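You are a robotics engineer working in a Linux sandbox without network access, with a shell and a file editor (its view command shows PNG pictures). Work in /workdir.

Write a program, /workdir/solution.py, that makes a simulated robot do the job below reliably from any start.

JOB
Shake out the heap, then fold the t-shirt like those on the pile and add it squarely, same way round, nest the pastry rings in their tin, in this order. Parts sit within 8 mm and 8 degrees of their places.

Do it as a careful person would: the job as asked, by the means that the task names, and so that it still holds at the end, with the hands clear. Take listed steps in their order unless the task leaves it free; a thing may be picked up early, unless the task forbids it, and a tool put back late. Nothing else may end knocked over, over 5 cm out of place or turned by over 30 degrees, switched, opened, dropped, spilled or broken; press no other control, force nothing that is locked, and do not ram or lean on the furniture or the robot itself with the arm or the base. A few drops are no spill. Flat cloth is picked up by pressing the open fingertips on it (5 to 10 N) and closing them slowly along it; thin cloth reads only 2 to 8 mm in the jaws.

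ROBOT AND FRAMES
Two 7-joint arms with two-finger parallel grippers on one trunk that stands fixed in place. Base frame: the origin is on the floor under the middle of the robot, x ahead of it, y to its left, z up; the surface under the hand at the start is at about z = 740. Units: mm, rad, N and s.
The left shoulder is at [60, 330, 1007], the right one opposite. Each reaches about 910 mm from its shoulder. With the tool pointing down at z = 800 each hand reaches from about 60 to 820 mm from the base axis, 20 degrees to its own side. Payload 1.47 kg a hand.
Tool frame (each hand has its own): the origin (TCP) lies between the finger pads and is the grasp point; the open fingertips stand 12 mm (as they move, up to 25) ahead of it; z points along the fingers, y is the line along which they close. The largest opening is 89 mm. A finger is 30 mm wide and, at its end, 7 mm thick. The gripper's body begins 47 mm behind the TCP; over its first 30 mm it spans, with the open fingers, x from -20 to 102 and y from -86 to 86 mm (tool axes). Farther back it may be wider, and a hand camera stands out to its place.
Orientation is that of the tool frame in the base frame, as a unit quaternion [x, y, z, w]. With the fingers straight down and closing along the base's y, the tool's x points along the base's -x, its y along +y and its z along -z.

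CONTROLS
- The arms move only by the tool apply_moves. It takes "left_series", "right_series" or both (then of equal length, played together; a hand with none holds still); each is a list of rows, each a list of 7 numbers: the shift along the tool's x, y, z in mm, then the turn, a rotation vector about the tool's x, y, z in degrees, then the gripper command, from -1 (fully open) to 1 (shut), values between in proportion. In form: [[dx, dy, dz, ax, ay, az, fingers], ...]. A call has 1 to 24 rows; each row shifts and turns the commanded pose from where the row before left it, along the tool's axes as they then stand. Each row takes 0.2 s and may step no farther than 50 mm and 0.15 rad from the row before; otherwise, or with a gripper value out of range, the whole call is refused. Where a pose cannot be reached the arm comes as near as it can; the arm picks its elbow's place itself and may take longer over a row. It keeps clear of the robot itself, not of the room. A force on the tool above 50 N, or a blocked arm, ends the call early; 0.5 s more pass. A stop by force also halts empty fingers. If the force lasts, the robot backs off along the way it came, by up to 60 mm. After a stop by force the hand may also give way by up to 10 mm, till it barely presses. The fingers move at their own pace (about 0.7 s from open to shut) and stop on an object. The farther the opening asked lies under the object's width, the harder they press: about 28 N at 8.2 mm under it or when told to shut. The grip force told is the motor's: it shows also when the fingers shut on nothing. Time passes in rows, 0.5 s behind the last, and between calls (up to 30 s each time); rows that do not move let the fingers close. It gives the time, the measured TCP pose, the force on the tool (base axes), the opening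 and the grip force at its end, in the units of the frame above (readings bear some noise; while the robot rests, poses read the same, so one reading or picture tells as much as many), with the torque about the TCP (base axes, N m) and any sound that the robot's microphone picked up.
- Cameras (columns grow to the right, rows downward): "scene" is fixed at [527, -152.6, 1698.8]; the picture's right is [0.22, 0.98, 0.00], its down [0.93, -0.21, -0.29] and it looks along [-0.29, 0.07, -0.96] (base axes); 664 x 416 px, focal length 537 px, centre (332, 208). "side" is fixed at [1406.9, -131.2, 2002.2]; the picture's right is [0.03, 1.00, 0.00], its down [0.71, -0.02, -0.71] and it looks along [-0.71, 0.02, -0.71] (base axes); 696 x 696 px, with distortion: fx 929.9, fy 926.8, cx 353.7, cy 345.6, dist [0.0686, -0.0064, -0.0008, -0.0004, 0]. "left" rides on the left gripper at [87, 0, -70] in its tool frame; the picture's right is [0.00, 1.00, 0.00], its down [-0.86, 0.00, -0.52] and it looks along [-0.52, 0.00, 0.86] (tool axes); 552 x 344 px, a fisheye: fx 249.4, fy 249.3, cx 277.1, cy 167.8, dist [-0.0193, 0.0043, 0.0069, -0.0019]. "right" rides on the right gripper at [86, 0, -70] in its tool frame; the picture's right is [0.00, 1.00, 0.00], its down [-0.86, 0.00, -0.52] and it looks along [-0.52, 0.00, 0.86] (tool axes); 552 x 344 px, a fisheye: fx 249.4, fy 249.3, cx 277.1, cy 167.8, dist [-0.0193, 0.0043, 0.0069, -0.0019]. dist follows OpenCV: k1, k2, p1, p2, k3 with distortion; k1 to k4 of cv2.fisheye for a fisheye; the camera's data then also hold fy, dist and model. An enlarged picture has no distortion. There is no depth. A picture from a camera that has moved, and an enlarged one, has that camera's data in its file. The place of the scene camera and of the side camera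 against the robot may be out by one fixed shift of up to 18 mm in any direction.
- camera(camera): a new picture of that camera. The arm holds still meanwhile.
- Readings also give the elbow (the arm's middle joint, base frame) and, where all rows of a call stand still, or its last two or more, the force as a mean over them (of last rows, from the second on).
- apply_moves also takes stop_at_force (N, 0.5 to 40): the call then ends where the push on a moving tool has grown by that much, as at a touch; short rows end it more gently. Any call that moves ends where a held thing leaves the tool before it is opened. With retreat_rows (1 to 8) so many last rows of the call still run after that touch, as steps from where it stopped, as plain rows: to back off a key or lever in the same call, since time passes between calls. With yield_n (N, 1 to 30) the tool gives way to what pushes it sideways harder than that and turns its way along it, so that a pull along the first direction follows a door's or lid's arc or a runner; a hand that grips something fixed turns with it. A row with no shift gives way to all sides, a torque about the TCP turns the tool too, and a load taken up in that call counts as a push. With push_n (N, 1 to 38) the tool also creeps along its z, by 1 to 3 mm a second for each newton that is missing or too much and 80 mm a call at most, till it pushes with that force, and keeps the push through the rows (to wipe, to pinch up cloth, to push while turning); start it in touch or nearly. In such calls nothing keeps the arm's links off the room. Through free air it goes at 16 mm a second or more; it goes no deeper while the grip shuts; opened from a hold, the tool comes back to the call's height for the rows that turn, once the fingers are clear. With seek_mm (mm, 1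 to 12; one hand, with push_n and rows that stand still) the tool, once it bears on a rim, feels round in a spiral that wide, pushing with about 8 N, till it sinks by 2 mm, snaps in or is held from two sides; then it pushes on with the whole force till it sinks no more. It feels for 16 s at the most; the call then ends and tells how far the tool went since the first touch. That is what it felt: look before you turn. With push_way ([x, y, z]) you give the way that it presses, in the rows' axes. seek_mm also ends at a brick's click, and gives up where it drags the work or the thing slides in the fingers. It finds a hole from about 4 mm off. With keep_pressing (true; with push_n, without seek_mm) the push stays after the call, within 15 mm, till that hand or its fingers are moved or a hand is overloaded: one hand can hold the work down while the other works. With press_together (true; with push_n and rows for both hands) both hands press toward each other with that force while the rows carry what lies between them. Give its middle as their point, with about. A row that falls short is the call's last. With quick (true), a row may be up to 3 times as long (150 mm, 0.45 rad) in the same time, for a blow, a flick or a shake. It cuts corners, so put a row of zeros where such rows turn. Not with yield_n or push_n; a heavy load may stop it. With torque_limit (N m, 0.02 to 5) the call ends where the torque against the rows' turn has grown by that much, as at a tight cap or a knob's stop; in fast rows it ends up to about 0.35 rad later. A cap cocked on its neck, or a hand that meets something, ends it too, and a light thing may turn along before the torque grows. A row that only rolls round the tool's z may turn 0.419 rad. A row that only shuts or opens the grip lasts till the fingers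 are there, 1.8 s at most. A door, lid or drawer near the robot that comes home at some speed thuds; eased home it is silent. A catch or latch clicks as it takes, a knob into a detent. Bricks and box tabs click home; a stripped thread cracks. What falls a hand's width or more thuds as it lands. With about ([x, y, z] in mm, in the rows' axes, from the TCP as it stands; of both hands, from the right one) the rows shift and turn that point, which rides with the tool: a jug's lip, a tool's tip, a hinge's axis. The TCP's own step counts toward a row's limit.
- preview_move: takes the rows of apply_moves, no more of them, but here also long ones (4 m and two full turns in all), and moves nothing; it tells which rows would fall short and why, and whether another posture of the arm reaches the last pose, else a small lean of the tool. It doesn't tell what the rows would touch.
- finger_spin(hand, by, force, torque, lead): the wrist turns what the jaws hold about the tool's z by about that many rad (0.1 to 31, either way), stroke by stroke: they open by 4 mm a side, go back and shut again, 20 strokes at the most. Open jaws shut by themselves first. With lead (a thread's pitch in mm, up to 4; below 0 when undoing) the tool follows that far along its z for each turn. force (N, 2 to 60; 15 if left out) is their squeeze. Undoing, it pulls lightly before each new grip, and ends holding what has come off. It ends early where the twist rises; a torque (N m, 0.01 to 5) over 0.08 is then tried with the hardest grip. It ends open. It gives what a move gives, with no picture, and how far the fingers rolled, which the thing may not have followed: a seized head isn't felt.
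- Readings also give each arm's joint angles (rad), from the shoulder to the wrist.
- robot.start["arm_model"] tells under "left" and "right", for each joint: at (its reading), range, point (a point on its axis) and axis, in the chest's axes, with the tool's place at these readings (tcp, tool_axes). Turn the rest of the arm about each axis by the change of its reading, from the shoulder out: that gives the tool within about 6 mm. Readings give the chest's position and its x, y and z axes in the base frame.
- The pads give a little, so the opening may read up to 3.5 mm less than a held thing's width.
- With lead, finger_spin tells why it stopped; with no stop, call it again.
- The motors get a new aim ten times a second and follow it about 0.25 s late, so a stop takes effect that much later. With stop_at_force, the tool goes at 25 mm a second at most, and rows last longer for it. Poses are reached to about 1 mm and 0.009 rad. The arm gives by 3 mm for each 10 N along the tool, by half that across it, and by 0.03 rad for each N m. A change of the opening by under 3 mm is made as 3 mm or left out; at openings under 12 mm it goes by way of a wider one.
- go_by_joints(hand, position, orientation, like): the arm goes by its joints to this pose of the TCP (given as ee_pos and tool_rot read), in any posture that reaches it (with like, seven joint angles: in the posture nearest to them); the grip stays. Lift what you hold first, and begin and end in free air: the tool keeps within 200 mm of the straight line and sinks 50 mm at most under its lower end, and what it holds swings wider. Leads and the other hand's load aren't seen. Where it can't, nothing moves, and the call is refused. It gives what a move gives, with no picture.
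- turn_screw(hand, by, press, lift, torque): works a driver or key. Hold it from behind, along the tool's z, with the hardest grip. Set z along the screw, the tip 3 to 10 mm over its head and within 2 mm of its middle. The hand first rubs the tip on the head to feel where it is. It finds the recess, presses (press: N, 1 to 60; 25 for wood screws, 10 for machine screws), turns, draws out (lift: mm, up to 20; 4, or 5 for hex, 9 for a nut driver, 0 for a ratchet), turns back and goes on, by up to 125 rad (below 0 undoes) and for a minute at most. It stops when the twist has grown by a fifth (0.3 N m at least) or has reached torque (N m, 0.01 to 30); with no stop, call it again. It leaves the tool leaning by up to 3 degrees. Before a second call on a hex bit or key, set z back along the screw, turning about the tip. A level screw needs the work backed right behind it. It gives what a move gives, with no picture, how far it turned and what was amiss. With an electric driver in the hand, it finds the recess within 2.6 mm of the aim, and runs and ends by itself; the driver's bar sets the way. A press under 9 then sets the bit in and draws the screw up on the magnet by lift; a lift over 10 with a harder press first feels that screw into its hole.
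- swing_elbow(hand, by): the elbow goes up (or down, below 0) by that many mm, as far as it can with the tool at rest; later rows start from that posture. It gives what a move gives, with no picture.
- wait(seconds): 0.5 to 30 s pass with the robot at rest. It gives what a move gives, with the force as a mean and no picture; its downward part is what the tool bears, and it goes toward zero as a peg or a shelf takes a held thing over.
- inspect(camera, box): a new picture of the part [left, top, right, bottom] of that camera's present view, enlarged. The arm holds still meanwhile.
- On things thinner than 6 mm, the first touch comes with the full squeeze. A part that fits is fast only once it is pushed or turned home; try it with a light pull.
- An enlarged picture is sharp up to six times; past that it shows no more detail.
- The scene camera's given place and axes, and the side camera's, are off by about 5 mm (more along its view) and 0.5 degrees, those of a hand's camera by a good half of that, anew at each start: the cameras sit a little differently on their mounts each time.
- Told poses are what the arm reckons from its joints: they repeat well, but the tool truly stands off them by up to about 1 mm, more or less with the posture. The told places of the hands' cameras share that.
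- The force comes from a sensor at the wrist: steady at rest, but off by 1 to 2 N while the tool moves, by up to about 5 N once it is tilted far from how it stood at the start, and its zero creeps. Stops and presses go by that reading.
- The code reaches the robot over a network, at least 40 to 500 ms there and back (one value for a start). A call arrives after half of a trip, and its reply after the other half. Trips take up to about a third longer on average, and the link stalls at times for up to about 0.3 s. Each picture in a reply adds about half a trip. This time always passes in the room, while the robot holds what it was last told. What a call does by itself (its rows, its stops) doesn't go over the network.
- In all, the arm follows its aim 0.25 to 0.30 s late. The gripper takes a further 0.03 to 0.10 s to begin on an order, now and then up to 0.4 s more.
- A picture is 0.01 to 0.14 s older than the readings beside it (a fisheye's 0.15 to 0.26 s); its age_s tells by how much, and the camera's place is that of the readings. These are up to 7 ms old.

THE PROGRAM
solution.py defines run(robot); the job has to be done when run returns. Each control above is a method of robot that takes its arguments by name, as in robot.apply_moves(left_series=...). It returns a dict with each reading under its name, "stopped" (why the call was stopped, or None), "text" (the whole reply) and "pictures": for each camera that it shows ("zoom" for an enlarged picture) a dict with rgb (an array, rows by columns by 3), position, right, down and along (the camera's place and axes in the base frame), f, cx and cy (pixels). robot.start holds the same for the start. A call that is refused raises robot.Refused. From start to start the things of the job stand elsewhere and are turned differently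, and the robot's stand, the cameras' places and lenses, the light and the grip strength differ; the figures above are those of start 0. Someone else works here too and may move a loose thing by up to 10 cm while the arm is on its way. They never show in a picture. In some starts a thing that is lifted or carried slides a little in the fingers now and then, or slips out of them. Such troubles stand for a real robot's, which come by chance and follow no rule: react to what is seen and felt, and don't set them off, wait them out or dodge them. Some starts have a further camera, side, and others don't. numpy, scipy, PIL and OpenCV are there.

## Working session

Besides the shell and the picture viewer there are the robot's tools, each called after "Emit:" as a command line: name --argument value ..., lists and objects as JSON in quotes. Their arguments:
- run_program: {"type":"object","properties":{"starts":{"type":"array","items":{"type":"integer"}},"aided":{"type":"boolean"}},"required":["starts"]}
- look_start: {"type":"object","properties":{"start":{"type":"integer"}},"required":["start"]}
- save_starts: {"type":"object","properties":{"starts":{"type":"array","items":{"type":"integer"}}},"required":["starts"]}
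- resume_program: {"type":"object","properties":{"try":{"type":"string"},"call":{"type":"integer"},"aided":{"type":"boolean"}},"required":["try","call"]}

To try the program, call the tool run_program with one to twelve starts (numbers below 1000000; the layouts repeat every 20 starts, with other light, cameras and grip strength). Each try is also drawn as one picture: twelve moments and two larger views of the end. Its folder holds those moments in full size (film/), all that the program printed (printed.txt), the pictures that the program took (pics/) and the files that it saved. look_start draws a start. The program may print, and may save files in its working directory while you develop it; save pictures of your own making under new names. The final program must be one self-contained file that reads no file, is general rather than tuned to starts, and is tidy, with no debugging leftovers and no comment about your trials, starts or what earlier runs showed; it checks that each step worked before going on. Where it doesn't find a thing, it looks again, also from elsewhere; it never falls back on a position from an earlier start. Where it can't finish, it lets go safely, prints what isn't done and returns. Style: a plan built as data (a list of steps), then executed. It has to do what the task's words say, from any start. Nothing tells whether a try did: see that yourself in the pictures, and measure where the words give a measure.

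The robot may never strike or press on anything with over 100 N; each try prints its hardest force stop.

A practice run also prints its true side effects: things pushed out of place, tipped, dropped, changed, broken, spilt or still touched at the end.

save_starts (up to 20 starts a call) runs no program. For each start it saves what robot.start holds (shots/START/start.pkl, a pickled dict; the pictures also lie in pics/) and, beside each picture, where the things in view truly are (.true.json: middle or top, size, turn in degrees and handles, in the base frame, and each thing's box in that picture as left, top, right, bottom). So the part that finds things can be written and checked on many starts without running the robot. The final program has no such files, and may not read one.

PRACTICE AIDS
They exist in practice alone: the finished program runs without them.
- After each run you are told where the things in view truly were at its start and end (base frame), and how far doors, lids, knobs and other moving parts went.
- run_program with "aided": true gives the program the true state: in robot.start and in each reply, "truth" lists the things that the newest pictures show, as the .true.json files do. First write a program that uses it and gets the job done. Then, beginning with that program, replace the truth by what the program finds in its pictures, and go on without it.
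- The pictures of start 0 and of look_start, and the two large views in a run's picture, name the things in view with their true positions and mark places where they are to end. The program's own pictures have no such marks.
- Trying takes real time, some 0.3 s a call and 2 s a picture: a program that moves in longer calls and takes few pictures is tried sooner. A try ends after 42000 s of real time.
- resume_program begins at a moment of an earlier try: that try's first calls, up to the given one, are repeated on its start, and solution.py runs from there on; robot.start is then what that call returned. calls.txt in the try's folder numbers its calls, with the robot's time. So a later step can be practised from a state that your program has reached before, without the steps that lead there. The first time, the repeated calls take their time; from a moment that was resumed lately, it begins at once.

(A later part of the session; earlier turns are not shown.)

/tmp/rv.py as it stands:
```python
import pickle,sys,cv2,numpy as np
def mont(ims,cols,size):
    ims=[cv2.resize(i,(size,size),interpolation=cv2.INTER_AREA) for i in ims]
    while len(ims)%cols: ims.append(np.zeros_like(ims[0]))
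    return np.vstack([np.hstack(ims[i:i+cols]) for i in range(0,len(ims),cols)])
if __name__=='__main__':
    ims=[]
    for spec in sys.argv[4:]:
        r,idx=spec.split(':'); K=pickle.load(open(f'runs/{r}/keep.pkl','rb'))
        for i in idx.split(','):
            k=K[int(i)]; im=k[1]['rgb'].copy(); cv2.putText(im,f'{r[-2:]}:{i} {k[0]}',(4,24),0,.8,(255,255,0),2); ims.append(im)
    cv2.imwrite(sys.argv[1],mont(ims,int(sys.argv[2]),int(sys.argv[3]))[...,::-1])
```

Emit:
run_program --starts '[14,15,16,17,18,19,20]' --aided true

```text
start 14: the program ran to its end; ended at 266 s after 94 calls; force stops 0; side effects: class tee is still touched; picture: runs/011_start14/film.png
truly, at the start (base frame, mm): pink t-shirt middle [494.0, -325.0, 775.0], its own corners (two of the hem, then the upper outer ends) [[428.0, -321.0, 741.0], [486.0, -320.0, 741.0], [528.0, -420.0, 741.0], [439.0, -247.0, 746.0]], the middle of its top edge [580.0, -326.0, 750.0], 19% lying open; ring tin middle [404.0, -41.0, 751.0], turned -109.0 degrees; largest pastry ring middle [421.0, 64.0, 756.0], turned -72.0 degrees; large pastry ring middle [302.0, -10.0, 756.0], turned -77.0 degrees; medium pastry ring middle [273.0, 86.0, 756.0], turned -78.0 degrees; small pastry ring middle [493.0, 156.0, 756.0], turned -61.0 degrees; smallest pastry ring middle [336.0, 145.0, 756.0], turned -100.0 degrees; folded pink t-shirt middle [620.0, -33.0, 771.0], turned -98.0 degrees; folded pink t-shirt middle [618.0, -36.0, 750.0], turned -101.0 degrees
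truly, at the end (base frame, mm): pink t-shirt middle [261.0, -284.0, 751.0], its own corners (two of the hem, then the upper outer ends) [[281.0, -404.0, 743.0], [159.0, -476.0, 711.0], [371.0, -301.0, 741.0], [262.0, -92.0, 745.0]], the middle of its top edge [304.0, -164.0, 749.0], 32% lying open; ring tin middle [404.0, -41.0, 751.0], turned -109.0 degrees; largest pastry ring middle [421.0, 64.0, 756.0], turned -72.0 degrees; large pastry ring middle [302.0, -10.0, 756.0], turned -77.0 degrees; medium pastry ring middle [273.0, 86.0, 756.0], turned -78.0 degrees; small pastry ring middle [493.0, 156.0, 756.0], turned -61.0 degrees; smallest pastry ring middle [336.0, 145.0, 756.0], turned -100.0 degrees; white truffle middle [283.0, -615.0, 753.0], turned -90.0 degrees; espresso cup middle [353.0, -638.0, 764.0], turned 90.0 degrees; mini tartlet middle [283.0, -688.0, 751.0], turned -90.0 degrees; folded pink t-shirt middle [618.0, -36.0, 750.0], turned -101.0 degrees; folded pink t-shirt middle [620.0, -33.0, 771.0], turned -98.0 degrees; mini canele middle [355.0, -725.0, 756.0], turned -90.0 degrees; pistachio cake middle [283.0, -765.0, 749.0], turned -90.0 degrees
spread the t-shirt: stopped in row 11 (left hand): the held thing left the tool; the commanded pose is now the measured one
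spread the t-shirt: the hem did not show
cap in spread_till_the_hem_shows

start 15: the program ran to its end; ended at 231 s after 89 calls; force stops 0; side effects: none; picture: runs/011_start15/film.png
truly, at the start (base frame, mm): pink t-shirt middle [486.0, -335.0, 775.0], its own corners (two of the hem, then the upper outer ends) [[552.0, -339.0, 741.0], [494.0, -340.0, 741.0], [451.0, -241.0, 741.0], [541.0, -414.0, 746.0]], the middle of its top edge [400.0, -335.0, 750.0], 19% lying open; ring tin middle [427.0, -28.0, 751.0], turned -66.0 degrees; largest pastry ring middle [408.0, 83.0, 756.0], turned -96.0 degrees; large pastry ring middle [298.0, -55.0, 756.0], turned -125.0 degrees; medium pastry ring middle [338.0, 50.0, 756.0], turned -81.0 degrees; small pastry ring middle [456.0, 157.0, 756.0], turned -104.0 degrees; smallest pastry ring middle [410.0, 161.0, 756.0], turned -118.0 degrees; folded pink t-shirt middle [639.0, 41.0, 771.0], turned -90.0 degrees; folded pink t-shirt middle [638.0, 44.0, 750.0], turned -92.0 degrees
truly, at the end (base frame, mm): pink t-shirt middle [631.0, 42.0, 797.0], its own corners (two of the hem, then the upper outer ends) [[650.0, 133.0, 762.0], [634.0, -65.0, 764.0], [713.0, -3.0, 791.0], [668.0, 100.0, 785.0]], the middle of its top edge [758.0, 66.0, 783.0], 33% lying open; ring tin middle [427.0, -28.0, 751.0], turned -66.0 degrees; largest pastry ring middle [408.0, 83.0, 756.0], turned -96.0 degrees; large pastry ring middle [298.0, -55.0, 756.0], turned -125.0 degrees; medium pastry ring middle [338.0, 50.0, 756.0], turned -81.0 degrees; small pastry ring middle [456.0, 157.0, 756.0], turned -104.0 degrees; smallest pastry ring middle [410.0, 161.0, 756.0], turned -118.0 degrees; folded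 pink t-shirt middle [639.0, 42.0, 771.0], turned -90.0 degrees; folded pink t-shirt middle [638.0, 44.0, 750.0], turned -92.0 degrees; espresso cup middle [353.0, -638.0, 764.0], turned 90.0 degrees; white truffle middle [283.0, -615.0, 753.0], turned -90.0 degrees; mini tartlet middle [283.0, -688.0, 751.0], turned -90.0 degrees; mini canele middle [355.0, -725.0, 756.0], turned -90.0 degrees; pistachio cake middle [283.0, -765.0, 749.0], turned -90.0 degrees; mousse glass middle [355.0, -800.0, 763.0], turned -90.0 degrees
undone 0

start 16: the program ran to its end; ended at 134 s after 48 calls; force stops 0; side effects: none; picture: runs/011_start16/film.png
truly, at the start (base frame, mm): pink t-shirt middle [494.0, -325.0, 775.0], its own corners (two of the hem, then the upper outer ends) [[428.0, -321.0, 741.0], [486.0, -320.0, 741.0], [528.0, -420.0, 741.0], [439.0, -247.0, 746.0]], the middle of its top edge [580.0, -326.0, 750.0], 19% lying open; ring tin middle [407.0, -24.0, 751.0], turned -86.0 degrees; largest pastry ring middle [396.0, 78.0, 756.0], turned -104.0 degrees; large pastry ring middle [284.0, -10.0, 756.0], turned -100.0 degrees; medium pastry ring middle [286.0, 80.0, 756.0], turned -114.0 degrees; small pastry ring middle [358.0, 148.0, 756.0], turned -72.0 degrees; smallest pastry ring middle [285.0, 143.0, 756.0], turned -92.0 degrees; folded pink t-shirt middle [617.0, 36.0, 771.0], turned -80.0 degrees; folded pink t-shirt middle [616.0, 46.0, 750.0], turned -82.0 degrees
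truly, at the end (base frame, mm): pink t-shirt middle [448.0, -309.0, 747.0], its own corners (two of the hem, then the upper outer ends) [[237.0, -172.0, 742.0], [251.0, -443.0, 763.0], [525.0, -438.0, 741.0], [547.0, -153.0, 748.0]], the middle of its top edge [630.0, -319.0, 746.0], 80% lying open; ring tin middle [407.0, -24.0, 751.0], turned -86.0 degrees; largest pastry ring middle [396.0, 78.0, 756.0], turned -104.0 degrees; large pastry ring middle [284.0, -10.0, 756.0], turned -100.0 degrees; medium pastry ring middle [286.0, 80.0, 756.0], turned -114.0 degrees; small pastry ring middle [358.0, 148.0, 756.0], turned -72.0 degrees; smallest pastry ring middle [285.0, 143.0, 756.0], turned -92.0 degrees; folded pink t-shirt middle [617.0, 36.0, 771.0], turned -80.0 degrees; folded pink t-shirt middle [616.0, 46.0, 750.0], turned -82.0 degrees
hem seen False true True
hem seen False true True
lay it flat: the t-shirt does not lie flat
lay it flat: the t-shirt does not lie flat
lay it flat: the t-shirt does not lie flat
lay it flat: the t-shirt does not lie flat
undone 5

start 17: the program ran to its end; ended at 178 s after 61 calls; force stops 0; side effects: none; picture: runs/011_start17/film.png
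truly, at the start (base frame, mm): pink t-shirt middle [486.0, -335.0, 775.0], its own corners (two of the hem, then the upper outer ends) [[552.0, -339.0, 741.0], [494.0, -340.0, 741.0], [451.0, -241.0, 741.0], [541.0, -414.0, 746.0]], the middle of its top edge [400.0, -335.0, 750.0], 19% lying open; ring tin middle [421.0, -80.0, 751.0], turned -78.0 degrees; largest pastry ring middle [503.0, 152.0, 756.0], turned -87.0 degrees; large pastry ring middle [299.0, -29.0, 756.0], turned -118.0 degrees; medium pastry ring middle [402.0, 78.0, 756.0], turned -120.0 degrees; small pastry ring middle [383.0, 152.0, 756.0], turned -94.0 degrees; smallest pastry ring middle [282.0, 44.0, 756.0], turned -96.0 degrees; folded pink t-shirt middle [614.0, -19.0, 771.0], turned -86.0 degrees; folded pink t-shirt middle [615.0, -14.0, 750.0], turned -88.0 degrees
truly, at the end (base frame, mm): pink t-shirt middle [435.0, -317.0, 747.0], its own corners (two of the hem, then the upper outer ends) [[278.0, -171.0, 742.0], [235.0, -433.0, 744.0], [545.0, -452.0, 741.0], [535.0, -183.0, 747.0]], the middle of its top edge [627.0, -325.0, 742.0], 76% lying open; ring tin middle [421.0, -80.0, 751.0], turned -78.0 degrees; largest pastry ring middle [503.0, 152.0, 756.0], turned -87.0 degrees; large pastry ring middle [299.0, -29.0, 756.0], turned -118.0 degrees; medium pastry ring middle [402.0, 78.0, 756.0], turned -120.0 degrees; small pastry ring middle [383.0, 152.0, 756.0], turned -94.0 degrees; smallest pastry ring middle [282.0, 44.0, 756.0], turned -96.0 degrees; folded pink t-shirt middle [614.0, -19.0, 771.0], turned -86.0 degrees; folded pink t-shirt middle [615.0, -14.0, 750.0], turned -88.0 degrees
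hem seen False true True
turn it face up: the t-shirt lay face down
hem seen False true True
lay it flat: the t-shirt does not lie flat
lay it flat: the t-shirt does not lie flat
lay it flat: the t-shirt does not lie flat
undone 5

start 18: the program ran to its end; ended at 127 s after 49 calls; force stops 0; side effects: none; picture: runs/011_start18/film.png
truly, at the start (base frame, mm): pink t-shirt middle [494.0, -325.0, 775.0], its own corners (two of the hem, then the upper outer ends) [[428.0, -321.0, 741.0], [486.0, -320.0, 741.0], [528.0, -420.0, 741.0], [439.0, -247.0, 746.0]], the middle of its top edge [580.0, -326.0, 750.0], 19% lying open; ring tin middle [380.0, -46.0, 751.0], turned -82.0 degrees; largest pastry ring middle [385.0, 44.0, 756.0], turned -85.0 degrees; large pastry ring middle [278.0, -79.0, 756.0], turned -106.0 degrees; medium pastry ring middle [286.0, 48.0, 756.0], turned -93.0 degrees; small pastry ring middle [360.0, 108.0, 756.0], turned -97.0 degrees; smallest pastry ring middle [333.0, 160.0, 756.0], turned -101.0 degrees; folded pink t-shirt middle [583.0, 43.0, 771.0], turned -82.0 degrees; folded pink t-shirt middle [583.0, 51.0, 750.0], turned -85.0 degrees
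truly, at the end (base frame, mm): pink t-shirt middle [477.0, -280.0, 746.0], its own corners (two of the hem, then the upper outer ends) [[280.0, -180.0, 741.0], [258.0, -390.0, 758.0], [582.0, -499.0, 746.0], [604.0, -250.0, 747.0]], the middle of its top edge [670.0, -251.0, 742.0], 72% lying open; ring tin middle [380.0, -46.0, 751.0], turned -82.0 degrees; largest pastry ring middle [385.0, 44.0, 756.0], turned -85.0 degrees; large pastry ring middle [278.0, -79.0, 756.0], turned -106.0 degrees; medium pastry ring middle [286.0, 48.0, 756.0], turned -93.0 degrees; small pastry ring middle [360.0, 108.0, 756.0], turned -97.0 degrees; smallest pastry ring middle [333.0, 160.0, 756.0], turned -101.0 degrees; checked napkin middle [838.0, -331.0, 765.0], its own corners [[832.0, -343.0, 741.0], [761.0, -424.0, 747.0], [949.0, -332.0, 744.0], [888.0, -226.0, 740.0]], 19% lying open; white truffle middle [283.0, -615.0, 753.0], turned -90.0 degrees; espresso cup middle [353.0, -638.0, 764.0], turned 90.0 degrees; mini tartlet middle [283.0, -688.0, 751.0], turned -90.0 degrees; folded pink t-shirt middle [583.0, 43.0, 771.0], turned -82.0 degrees; folded pink t-shirt middle [583.0, 51.0, 750.0], turned -85.0 degrees; leaflet middle [783.0, -750.0, 873.0], turned -90.0 degrees; mini canele middle [355.0, -725.0, 756.0], turned -90.0 degrees; leaflet middle [1036.0, -190.0, 873.0], turned 90.0 degrees
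fold its right side: a pose is out of reach
undone 2

start 19: the program ran to its end; ended at 126 s after 49 calls; force stops 0; side effects: none; picture: runs/011_start19/film.png
truly, at the start (base frame, mm): pink t-shirt middle [486.0, -335.0, 775.0], its own corners (two of the hem, then the upper outer ends) [[552.0, -339.0, 741.0], [494.0, -340.0, 741.0], [451.0, -241.0, 741.0], [541.0, -413.0, 746.0]], the middle of its top edge [400.0, -335.0, 750.0], 19% lying open; ring tin middle [373.0, -75.0, 751.0], turned -92.0 degrees; largest pastry ring middle [379.0, 56.0, 756.0], turned -121.0 degrees; large pastry ring middle [287.0, -71.0, 756.0], turned -93.0 degrees; medium pastry ring middle [284.0, 75.0, 756.0], turned -109.0 degrees; small pastry ring middle [430.0, 159.0, 756.0], turned -67.0 degrees; smallest pastry ring middle [285.0, 146.0, 756.0], turned -114.0 degrees; folded pink t-shirt middle [609.0, -22.0, 771.0], turned -107.0 degrees; folded pink t-shirt middle [607.0, -17.0, 750.0], turned -110.0 degrees; espresso cup middle [353.0, -638.0, 764.0], turned 90.0 degrees; white truffle middle [283.0, -615.0, 753.0], turned -90.0 degrees; mini tartlet middle [283.0, -688.0, 751.0], turned -90.0 degrees; mini canele middle [355.0, -725.0, 756.0], turned -90.0 degrees
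truly, at the end (base frame, mm): pink t-shirt middle [456.0, -285.0, 746.0], its own corners (two of the hem, then the upper outer ends) [[251.0, -126.0, 750.0], [229.0, -404.0, 755.0], [558.0, -509.0, 745.0], [539.0, -283.0, 746.0]], the middle of its top edge [650.0, -270.0, 742.0], 78% lying open; ring tin middle [373.0, -75.0, 751.0], turned -92.0 degrees; largest pastry ring middle [379.0, 56.0, 756.0], turned -121.0 degrees; large pastry ring middle [287.0, -71.0, 756.0], turned -93.0 degrees; medium pastry ring middle [284.0, 75.0, 756.0], turned -109.0 degrees; small pastry ring middle [430.0, 159.0, 756.0], turned -67.0 degrees; smallest pastry ring middle [285.0, 146.0, 756.0], turned -114.0 degrees; checked napkin middle [838.0, -330.0, 765.0], its own corners [[832.0, -343.0, 741.0], [761.0, -423.0, 747.0], [949.0, -332.0, 744.0], [888.0, -226.0, 740.0]], 19% lying open; white truffle middle [283.0, -615.0, 753.0], turned -90.0 degrees; folded pink t-shirt middle [609.0, -22.0, 771.0], turned -107.0 degrees; folded pink t-shirt middle [607.0, -17.0, 750.0], turned -110.0 degrees; espresso cup middle [353.0, -638.0, 764.0], turned 90.0 degrees; mini tartlet middle [283.0, -688.0, 751.0], turned -90.0 degrees; leaflet middle [784.0, -750.0, 873.0], turned -90.0 degrees; serving board middle [528.0, -778.0, 747.0], turned -90.0 degrees
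fold its right side: a pose is out of reach
undone 2

start 20: the program ran to its end; ended at 267 s after 95 calls; force stops 0; side effects: class tee is still touched; picture: runs/011_start20/film.png
truly, at the start (base frame, mm): pink t-shirt middle [494.0, -325.0, 775.0], its own corners (two of the hem, then the upper outer ends) [[428.0, -321.0, 741.0], [486.0, -320.0, 741.0], [528.0, -420.0, 741.0], [439.0, -247.0, 746.0]], the middle of its top edge [580.0, -326.0, 750.0], 19% lying open; ring tin middle [440.0, -21.0, 751.0], turned -74.0 degrees; largest pastry ring middle [464.0, 102.0, 756.0], turned -84.0 degrees; large pastry ring middle [304.0, -40.0, 756.0], turned -67.0 degrees; medium pastry ring middle [263.0, 65.0, 756.0], turned -96.0 degrees; small pastry ring middle [393.0, 164.0, 756.0], turned -84.0 degrees; smallest pastry ring middle [395.0, 74.0, 756.0], turned -80.0 degrees; folded pink t-shirt middle [666.0, 32.0, 771.0], turned -85.0 degrees; folded pink t-shirt middle [666.0, 38.0, 750.0], turned -87.0 degrees; espresso cup middle [353.0, -638.0, 764.0], turned 90.0 degrees; white truffle middle [283.0, -615.0, 753.0], turned -90.0 degrees
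truly, at the end (base frame, mm): pink t-shirt middle [634.0, -391.0, 961.0], its own corners (two of the hem, then the upper outer ends) [[649.0, -157.0, 1081.0], [657.0, -343.0, 860.0], [650.0, -598.0, 1087.0], [674.0, -286.0, 785.0]], the middle of its top edge [608.0, -526.0, 867.0], 15% lying open; ring tin middle [440.0, -21.0, 751.0], turned -74.0 degrees; largest pastry ring middle [464.0, 102.0, 756.0], turned -84.0 degrees; large pastry ring middle [304.0, -40.0, 756.0], turned -67.0 degrees; medium pastry ring middle [263.0, 65.0, 756.0], turned -96.0 degrees; small pastry ring middle [393.0, 164.0, 756.0], turned -84.0 degrees; smallest pastry ring middle [395.0, 74.0, 756.0], turned -80.0 degrees; leaflet middle [783.0, -750.0, 873.0], turned -90.0 degrees; folded pink t-shirt middle [666.0, 32.0, 771.0], turned -85.0 degrees; folded pink t-shirt middle [666.0, 38.0, 750.0], turned -87.0 degrees; serving board middle [528.0, -778.0, 747.0], turned -90.0 degrees; checked napkin middle [838.0, -331.0, 765.0], its own corners [[832.0, -343.0, 741.0], [761.0, -424.0, 746.0], [949.0, -332.0, 744.0], [888.0, -226.0, 740.0]], 19% lying open; espresso cup middle [353.0, -638.0, 764.0], turned 90.0 degrees
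hem seen True true False
lay it flat: a pose is out of reach
spread the t-shirt: the hem did not show
cap in spread_till_the_hem_shows
```

```bash
cd /workdir; ls runs/011_start15; python3 rv.py /tmp/m.png 6 330 011_start15:0-60; python3 -c "
import cv2; print(cv2.imread('/tmp/m.png').shape)"
```

```text
calls.txt
film
film.png
keep.pkl
log.txt
pics
printed.txt
solution.py
(1650, 1980, 3)
```

View /tmp/m.png

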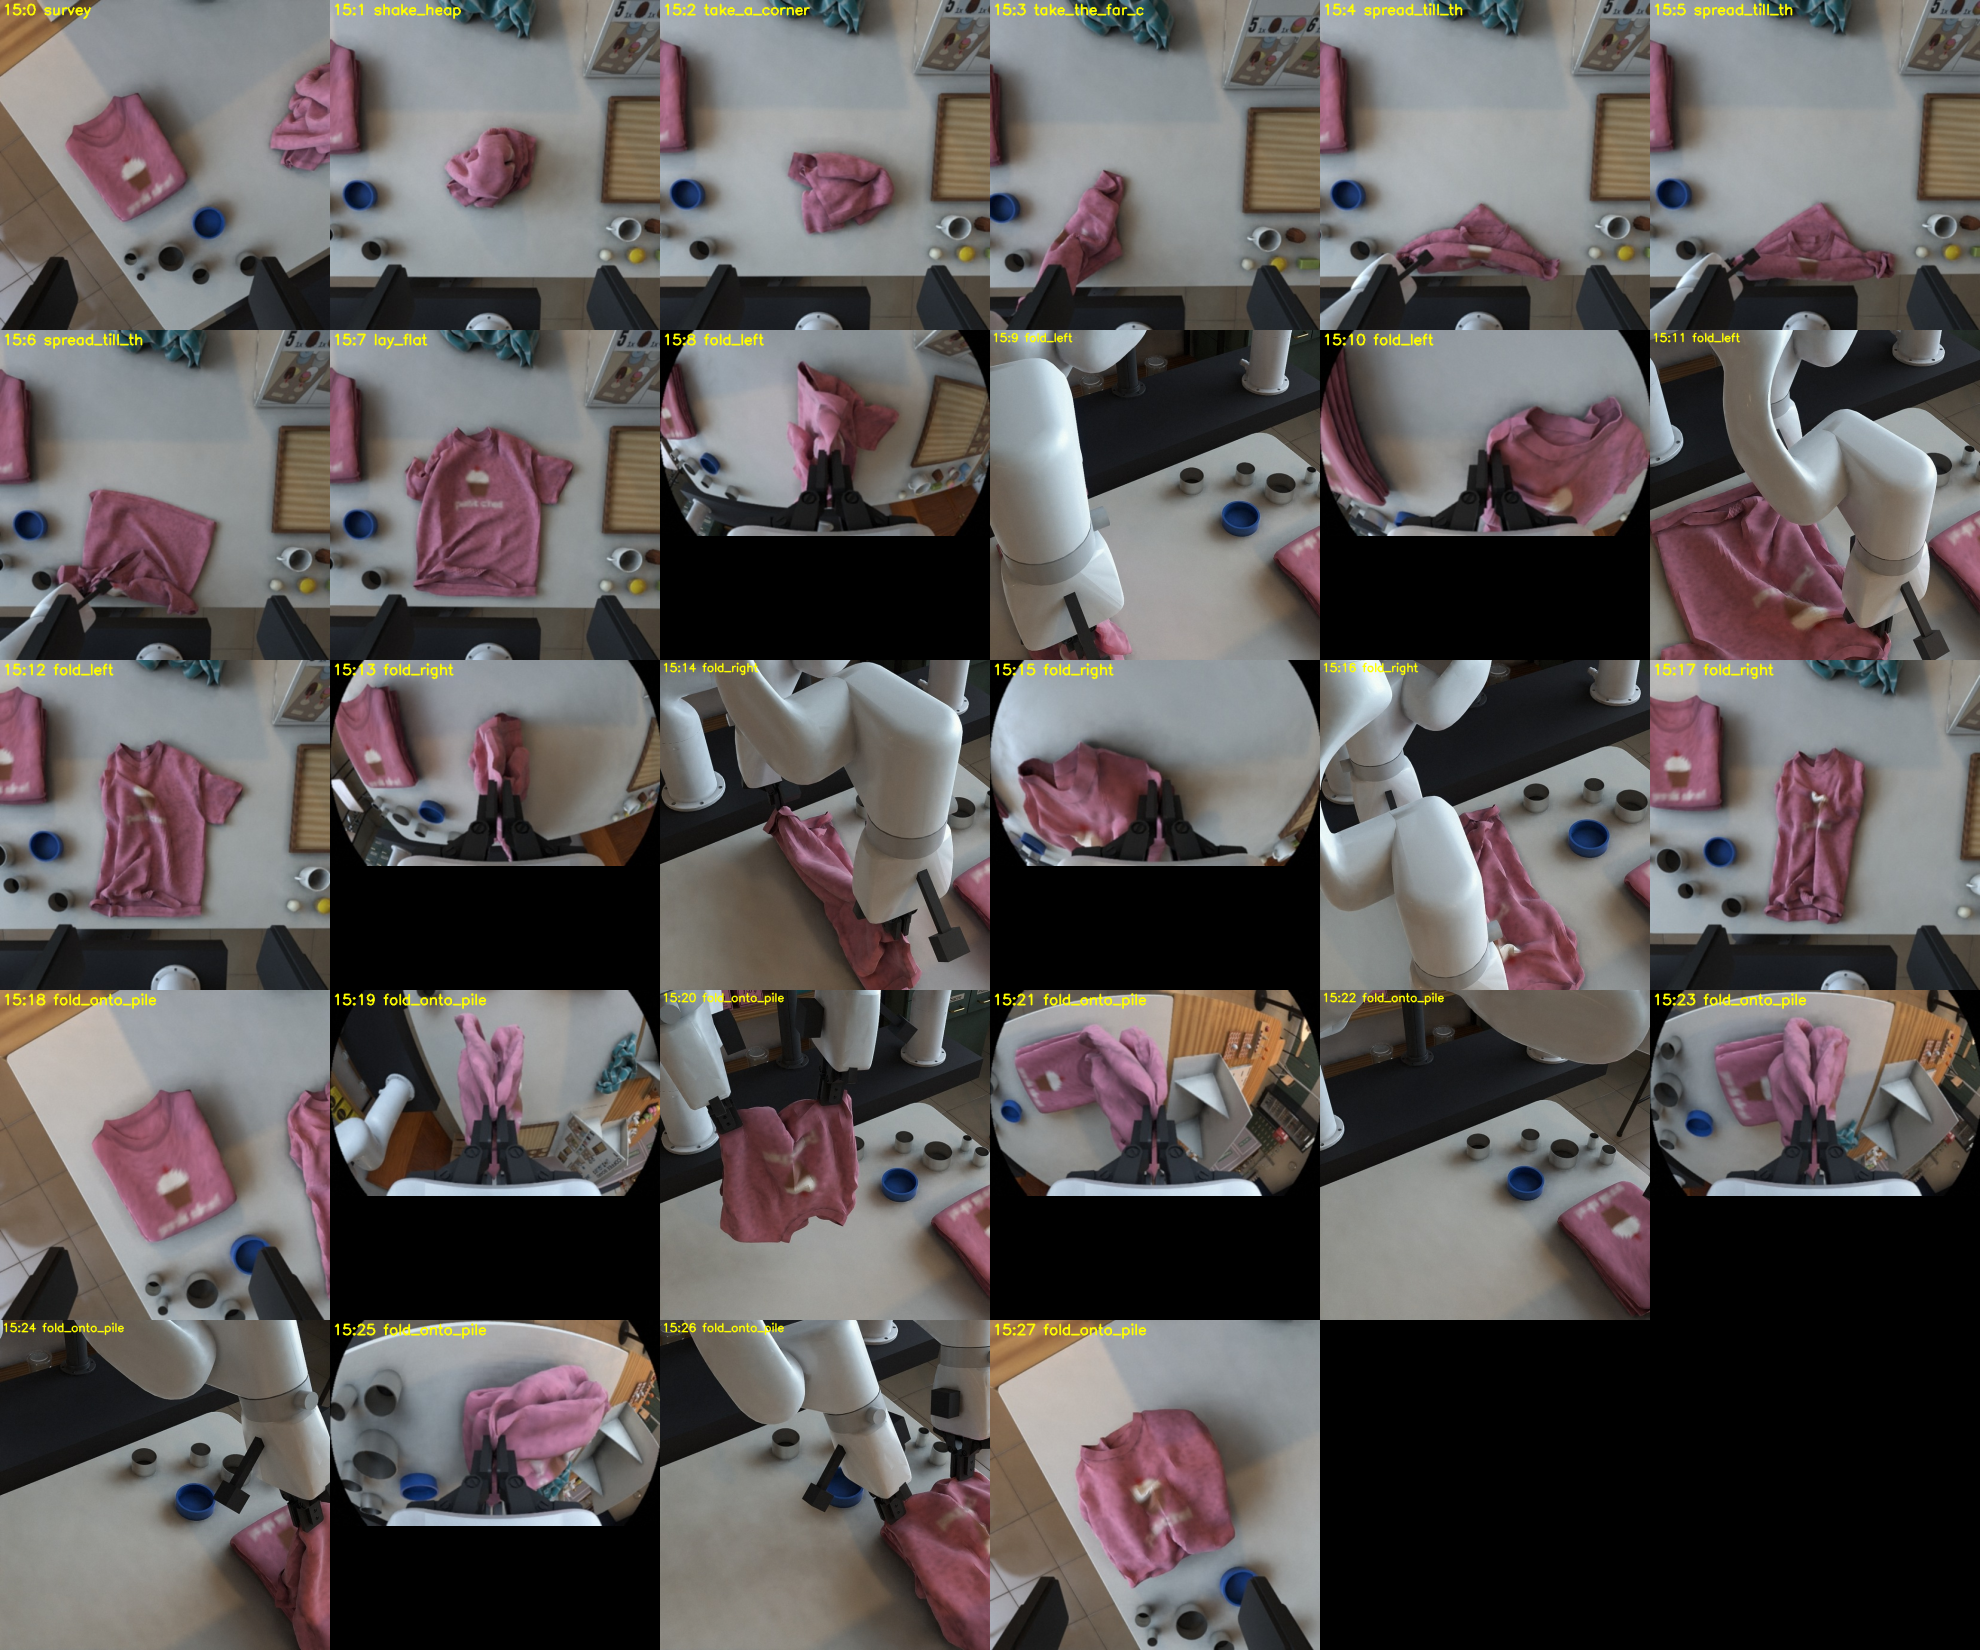

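```bash
cd /workdir; python3 rv.py /tmp/m.png 2 800 011_start15:7,12,17,27; ls runs/011_start15/film
```

```text
00_0s.png
01_23s.png
02_39s.png
03_60s.png
04_72s.png
05_91s.png
06_102s.png
07_125s.png
08_143s.png
09_171s.png
10_194s.png
11_231s.png
```

View /tmp/m.png

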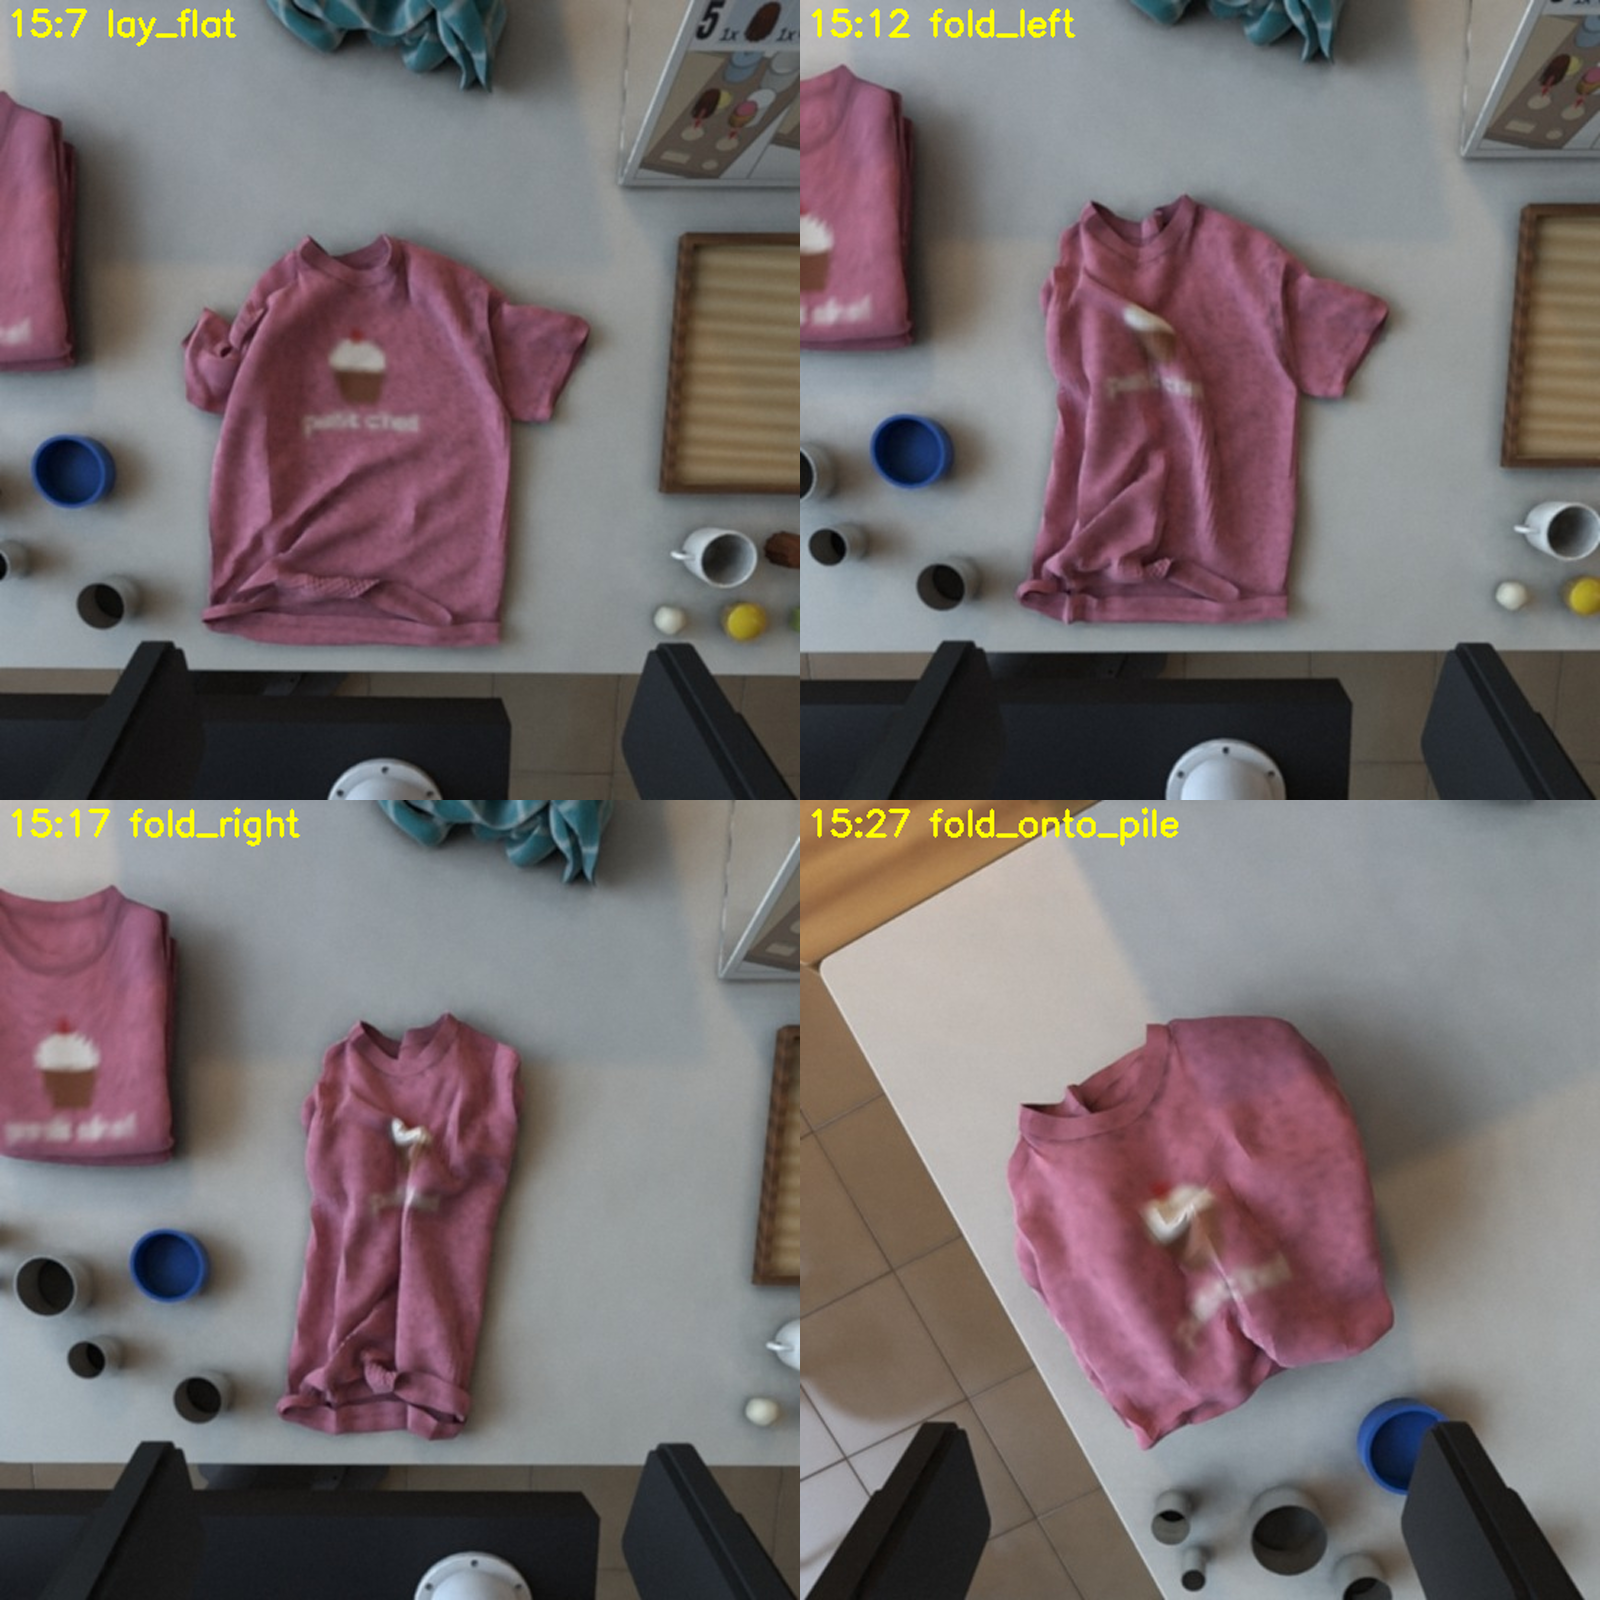

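View /workdir/runs/011_start15/film.png

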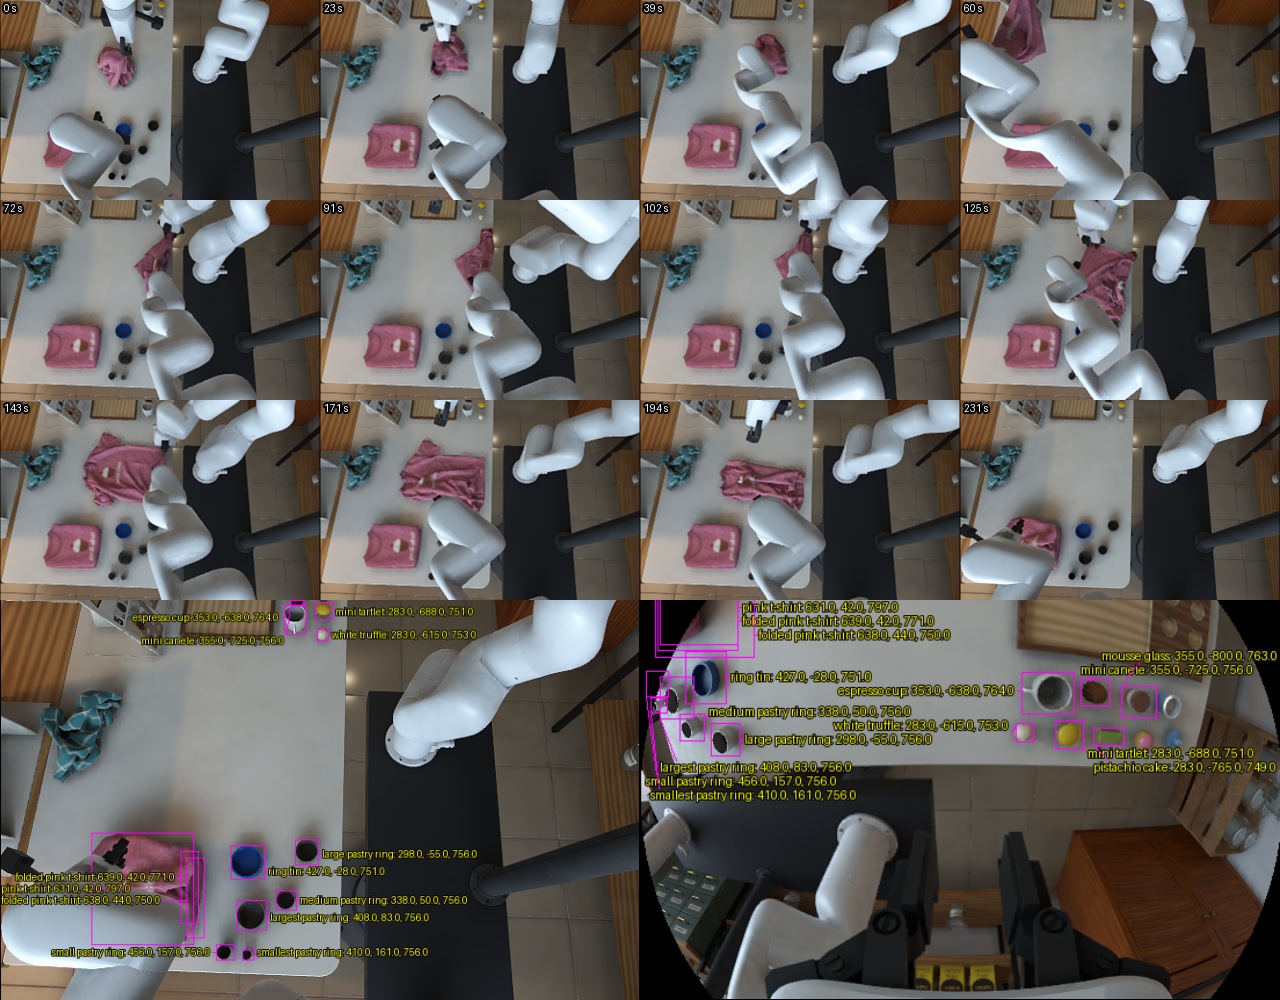

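```bash
cd /workdir; python3 rv.py /tmp/m.png 6 330 011_start16:2-30 011_start17:2-30 011_start18:2-30; python3 rv.py /tmp/m2.png 6 330 011_start19:2-30 011_start14:2-30 011_start20:2-30;  python3 -c "
import cv2; print(cv2.imread('/tmp/m.png').shape,cv2.imread('/tmp/m2.png').shape)"
```

```text
(1650, 1980, 3) (1980, 1980, 3)
```

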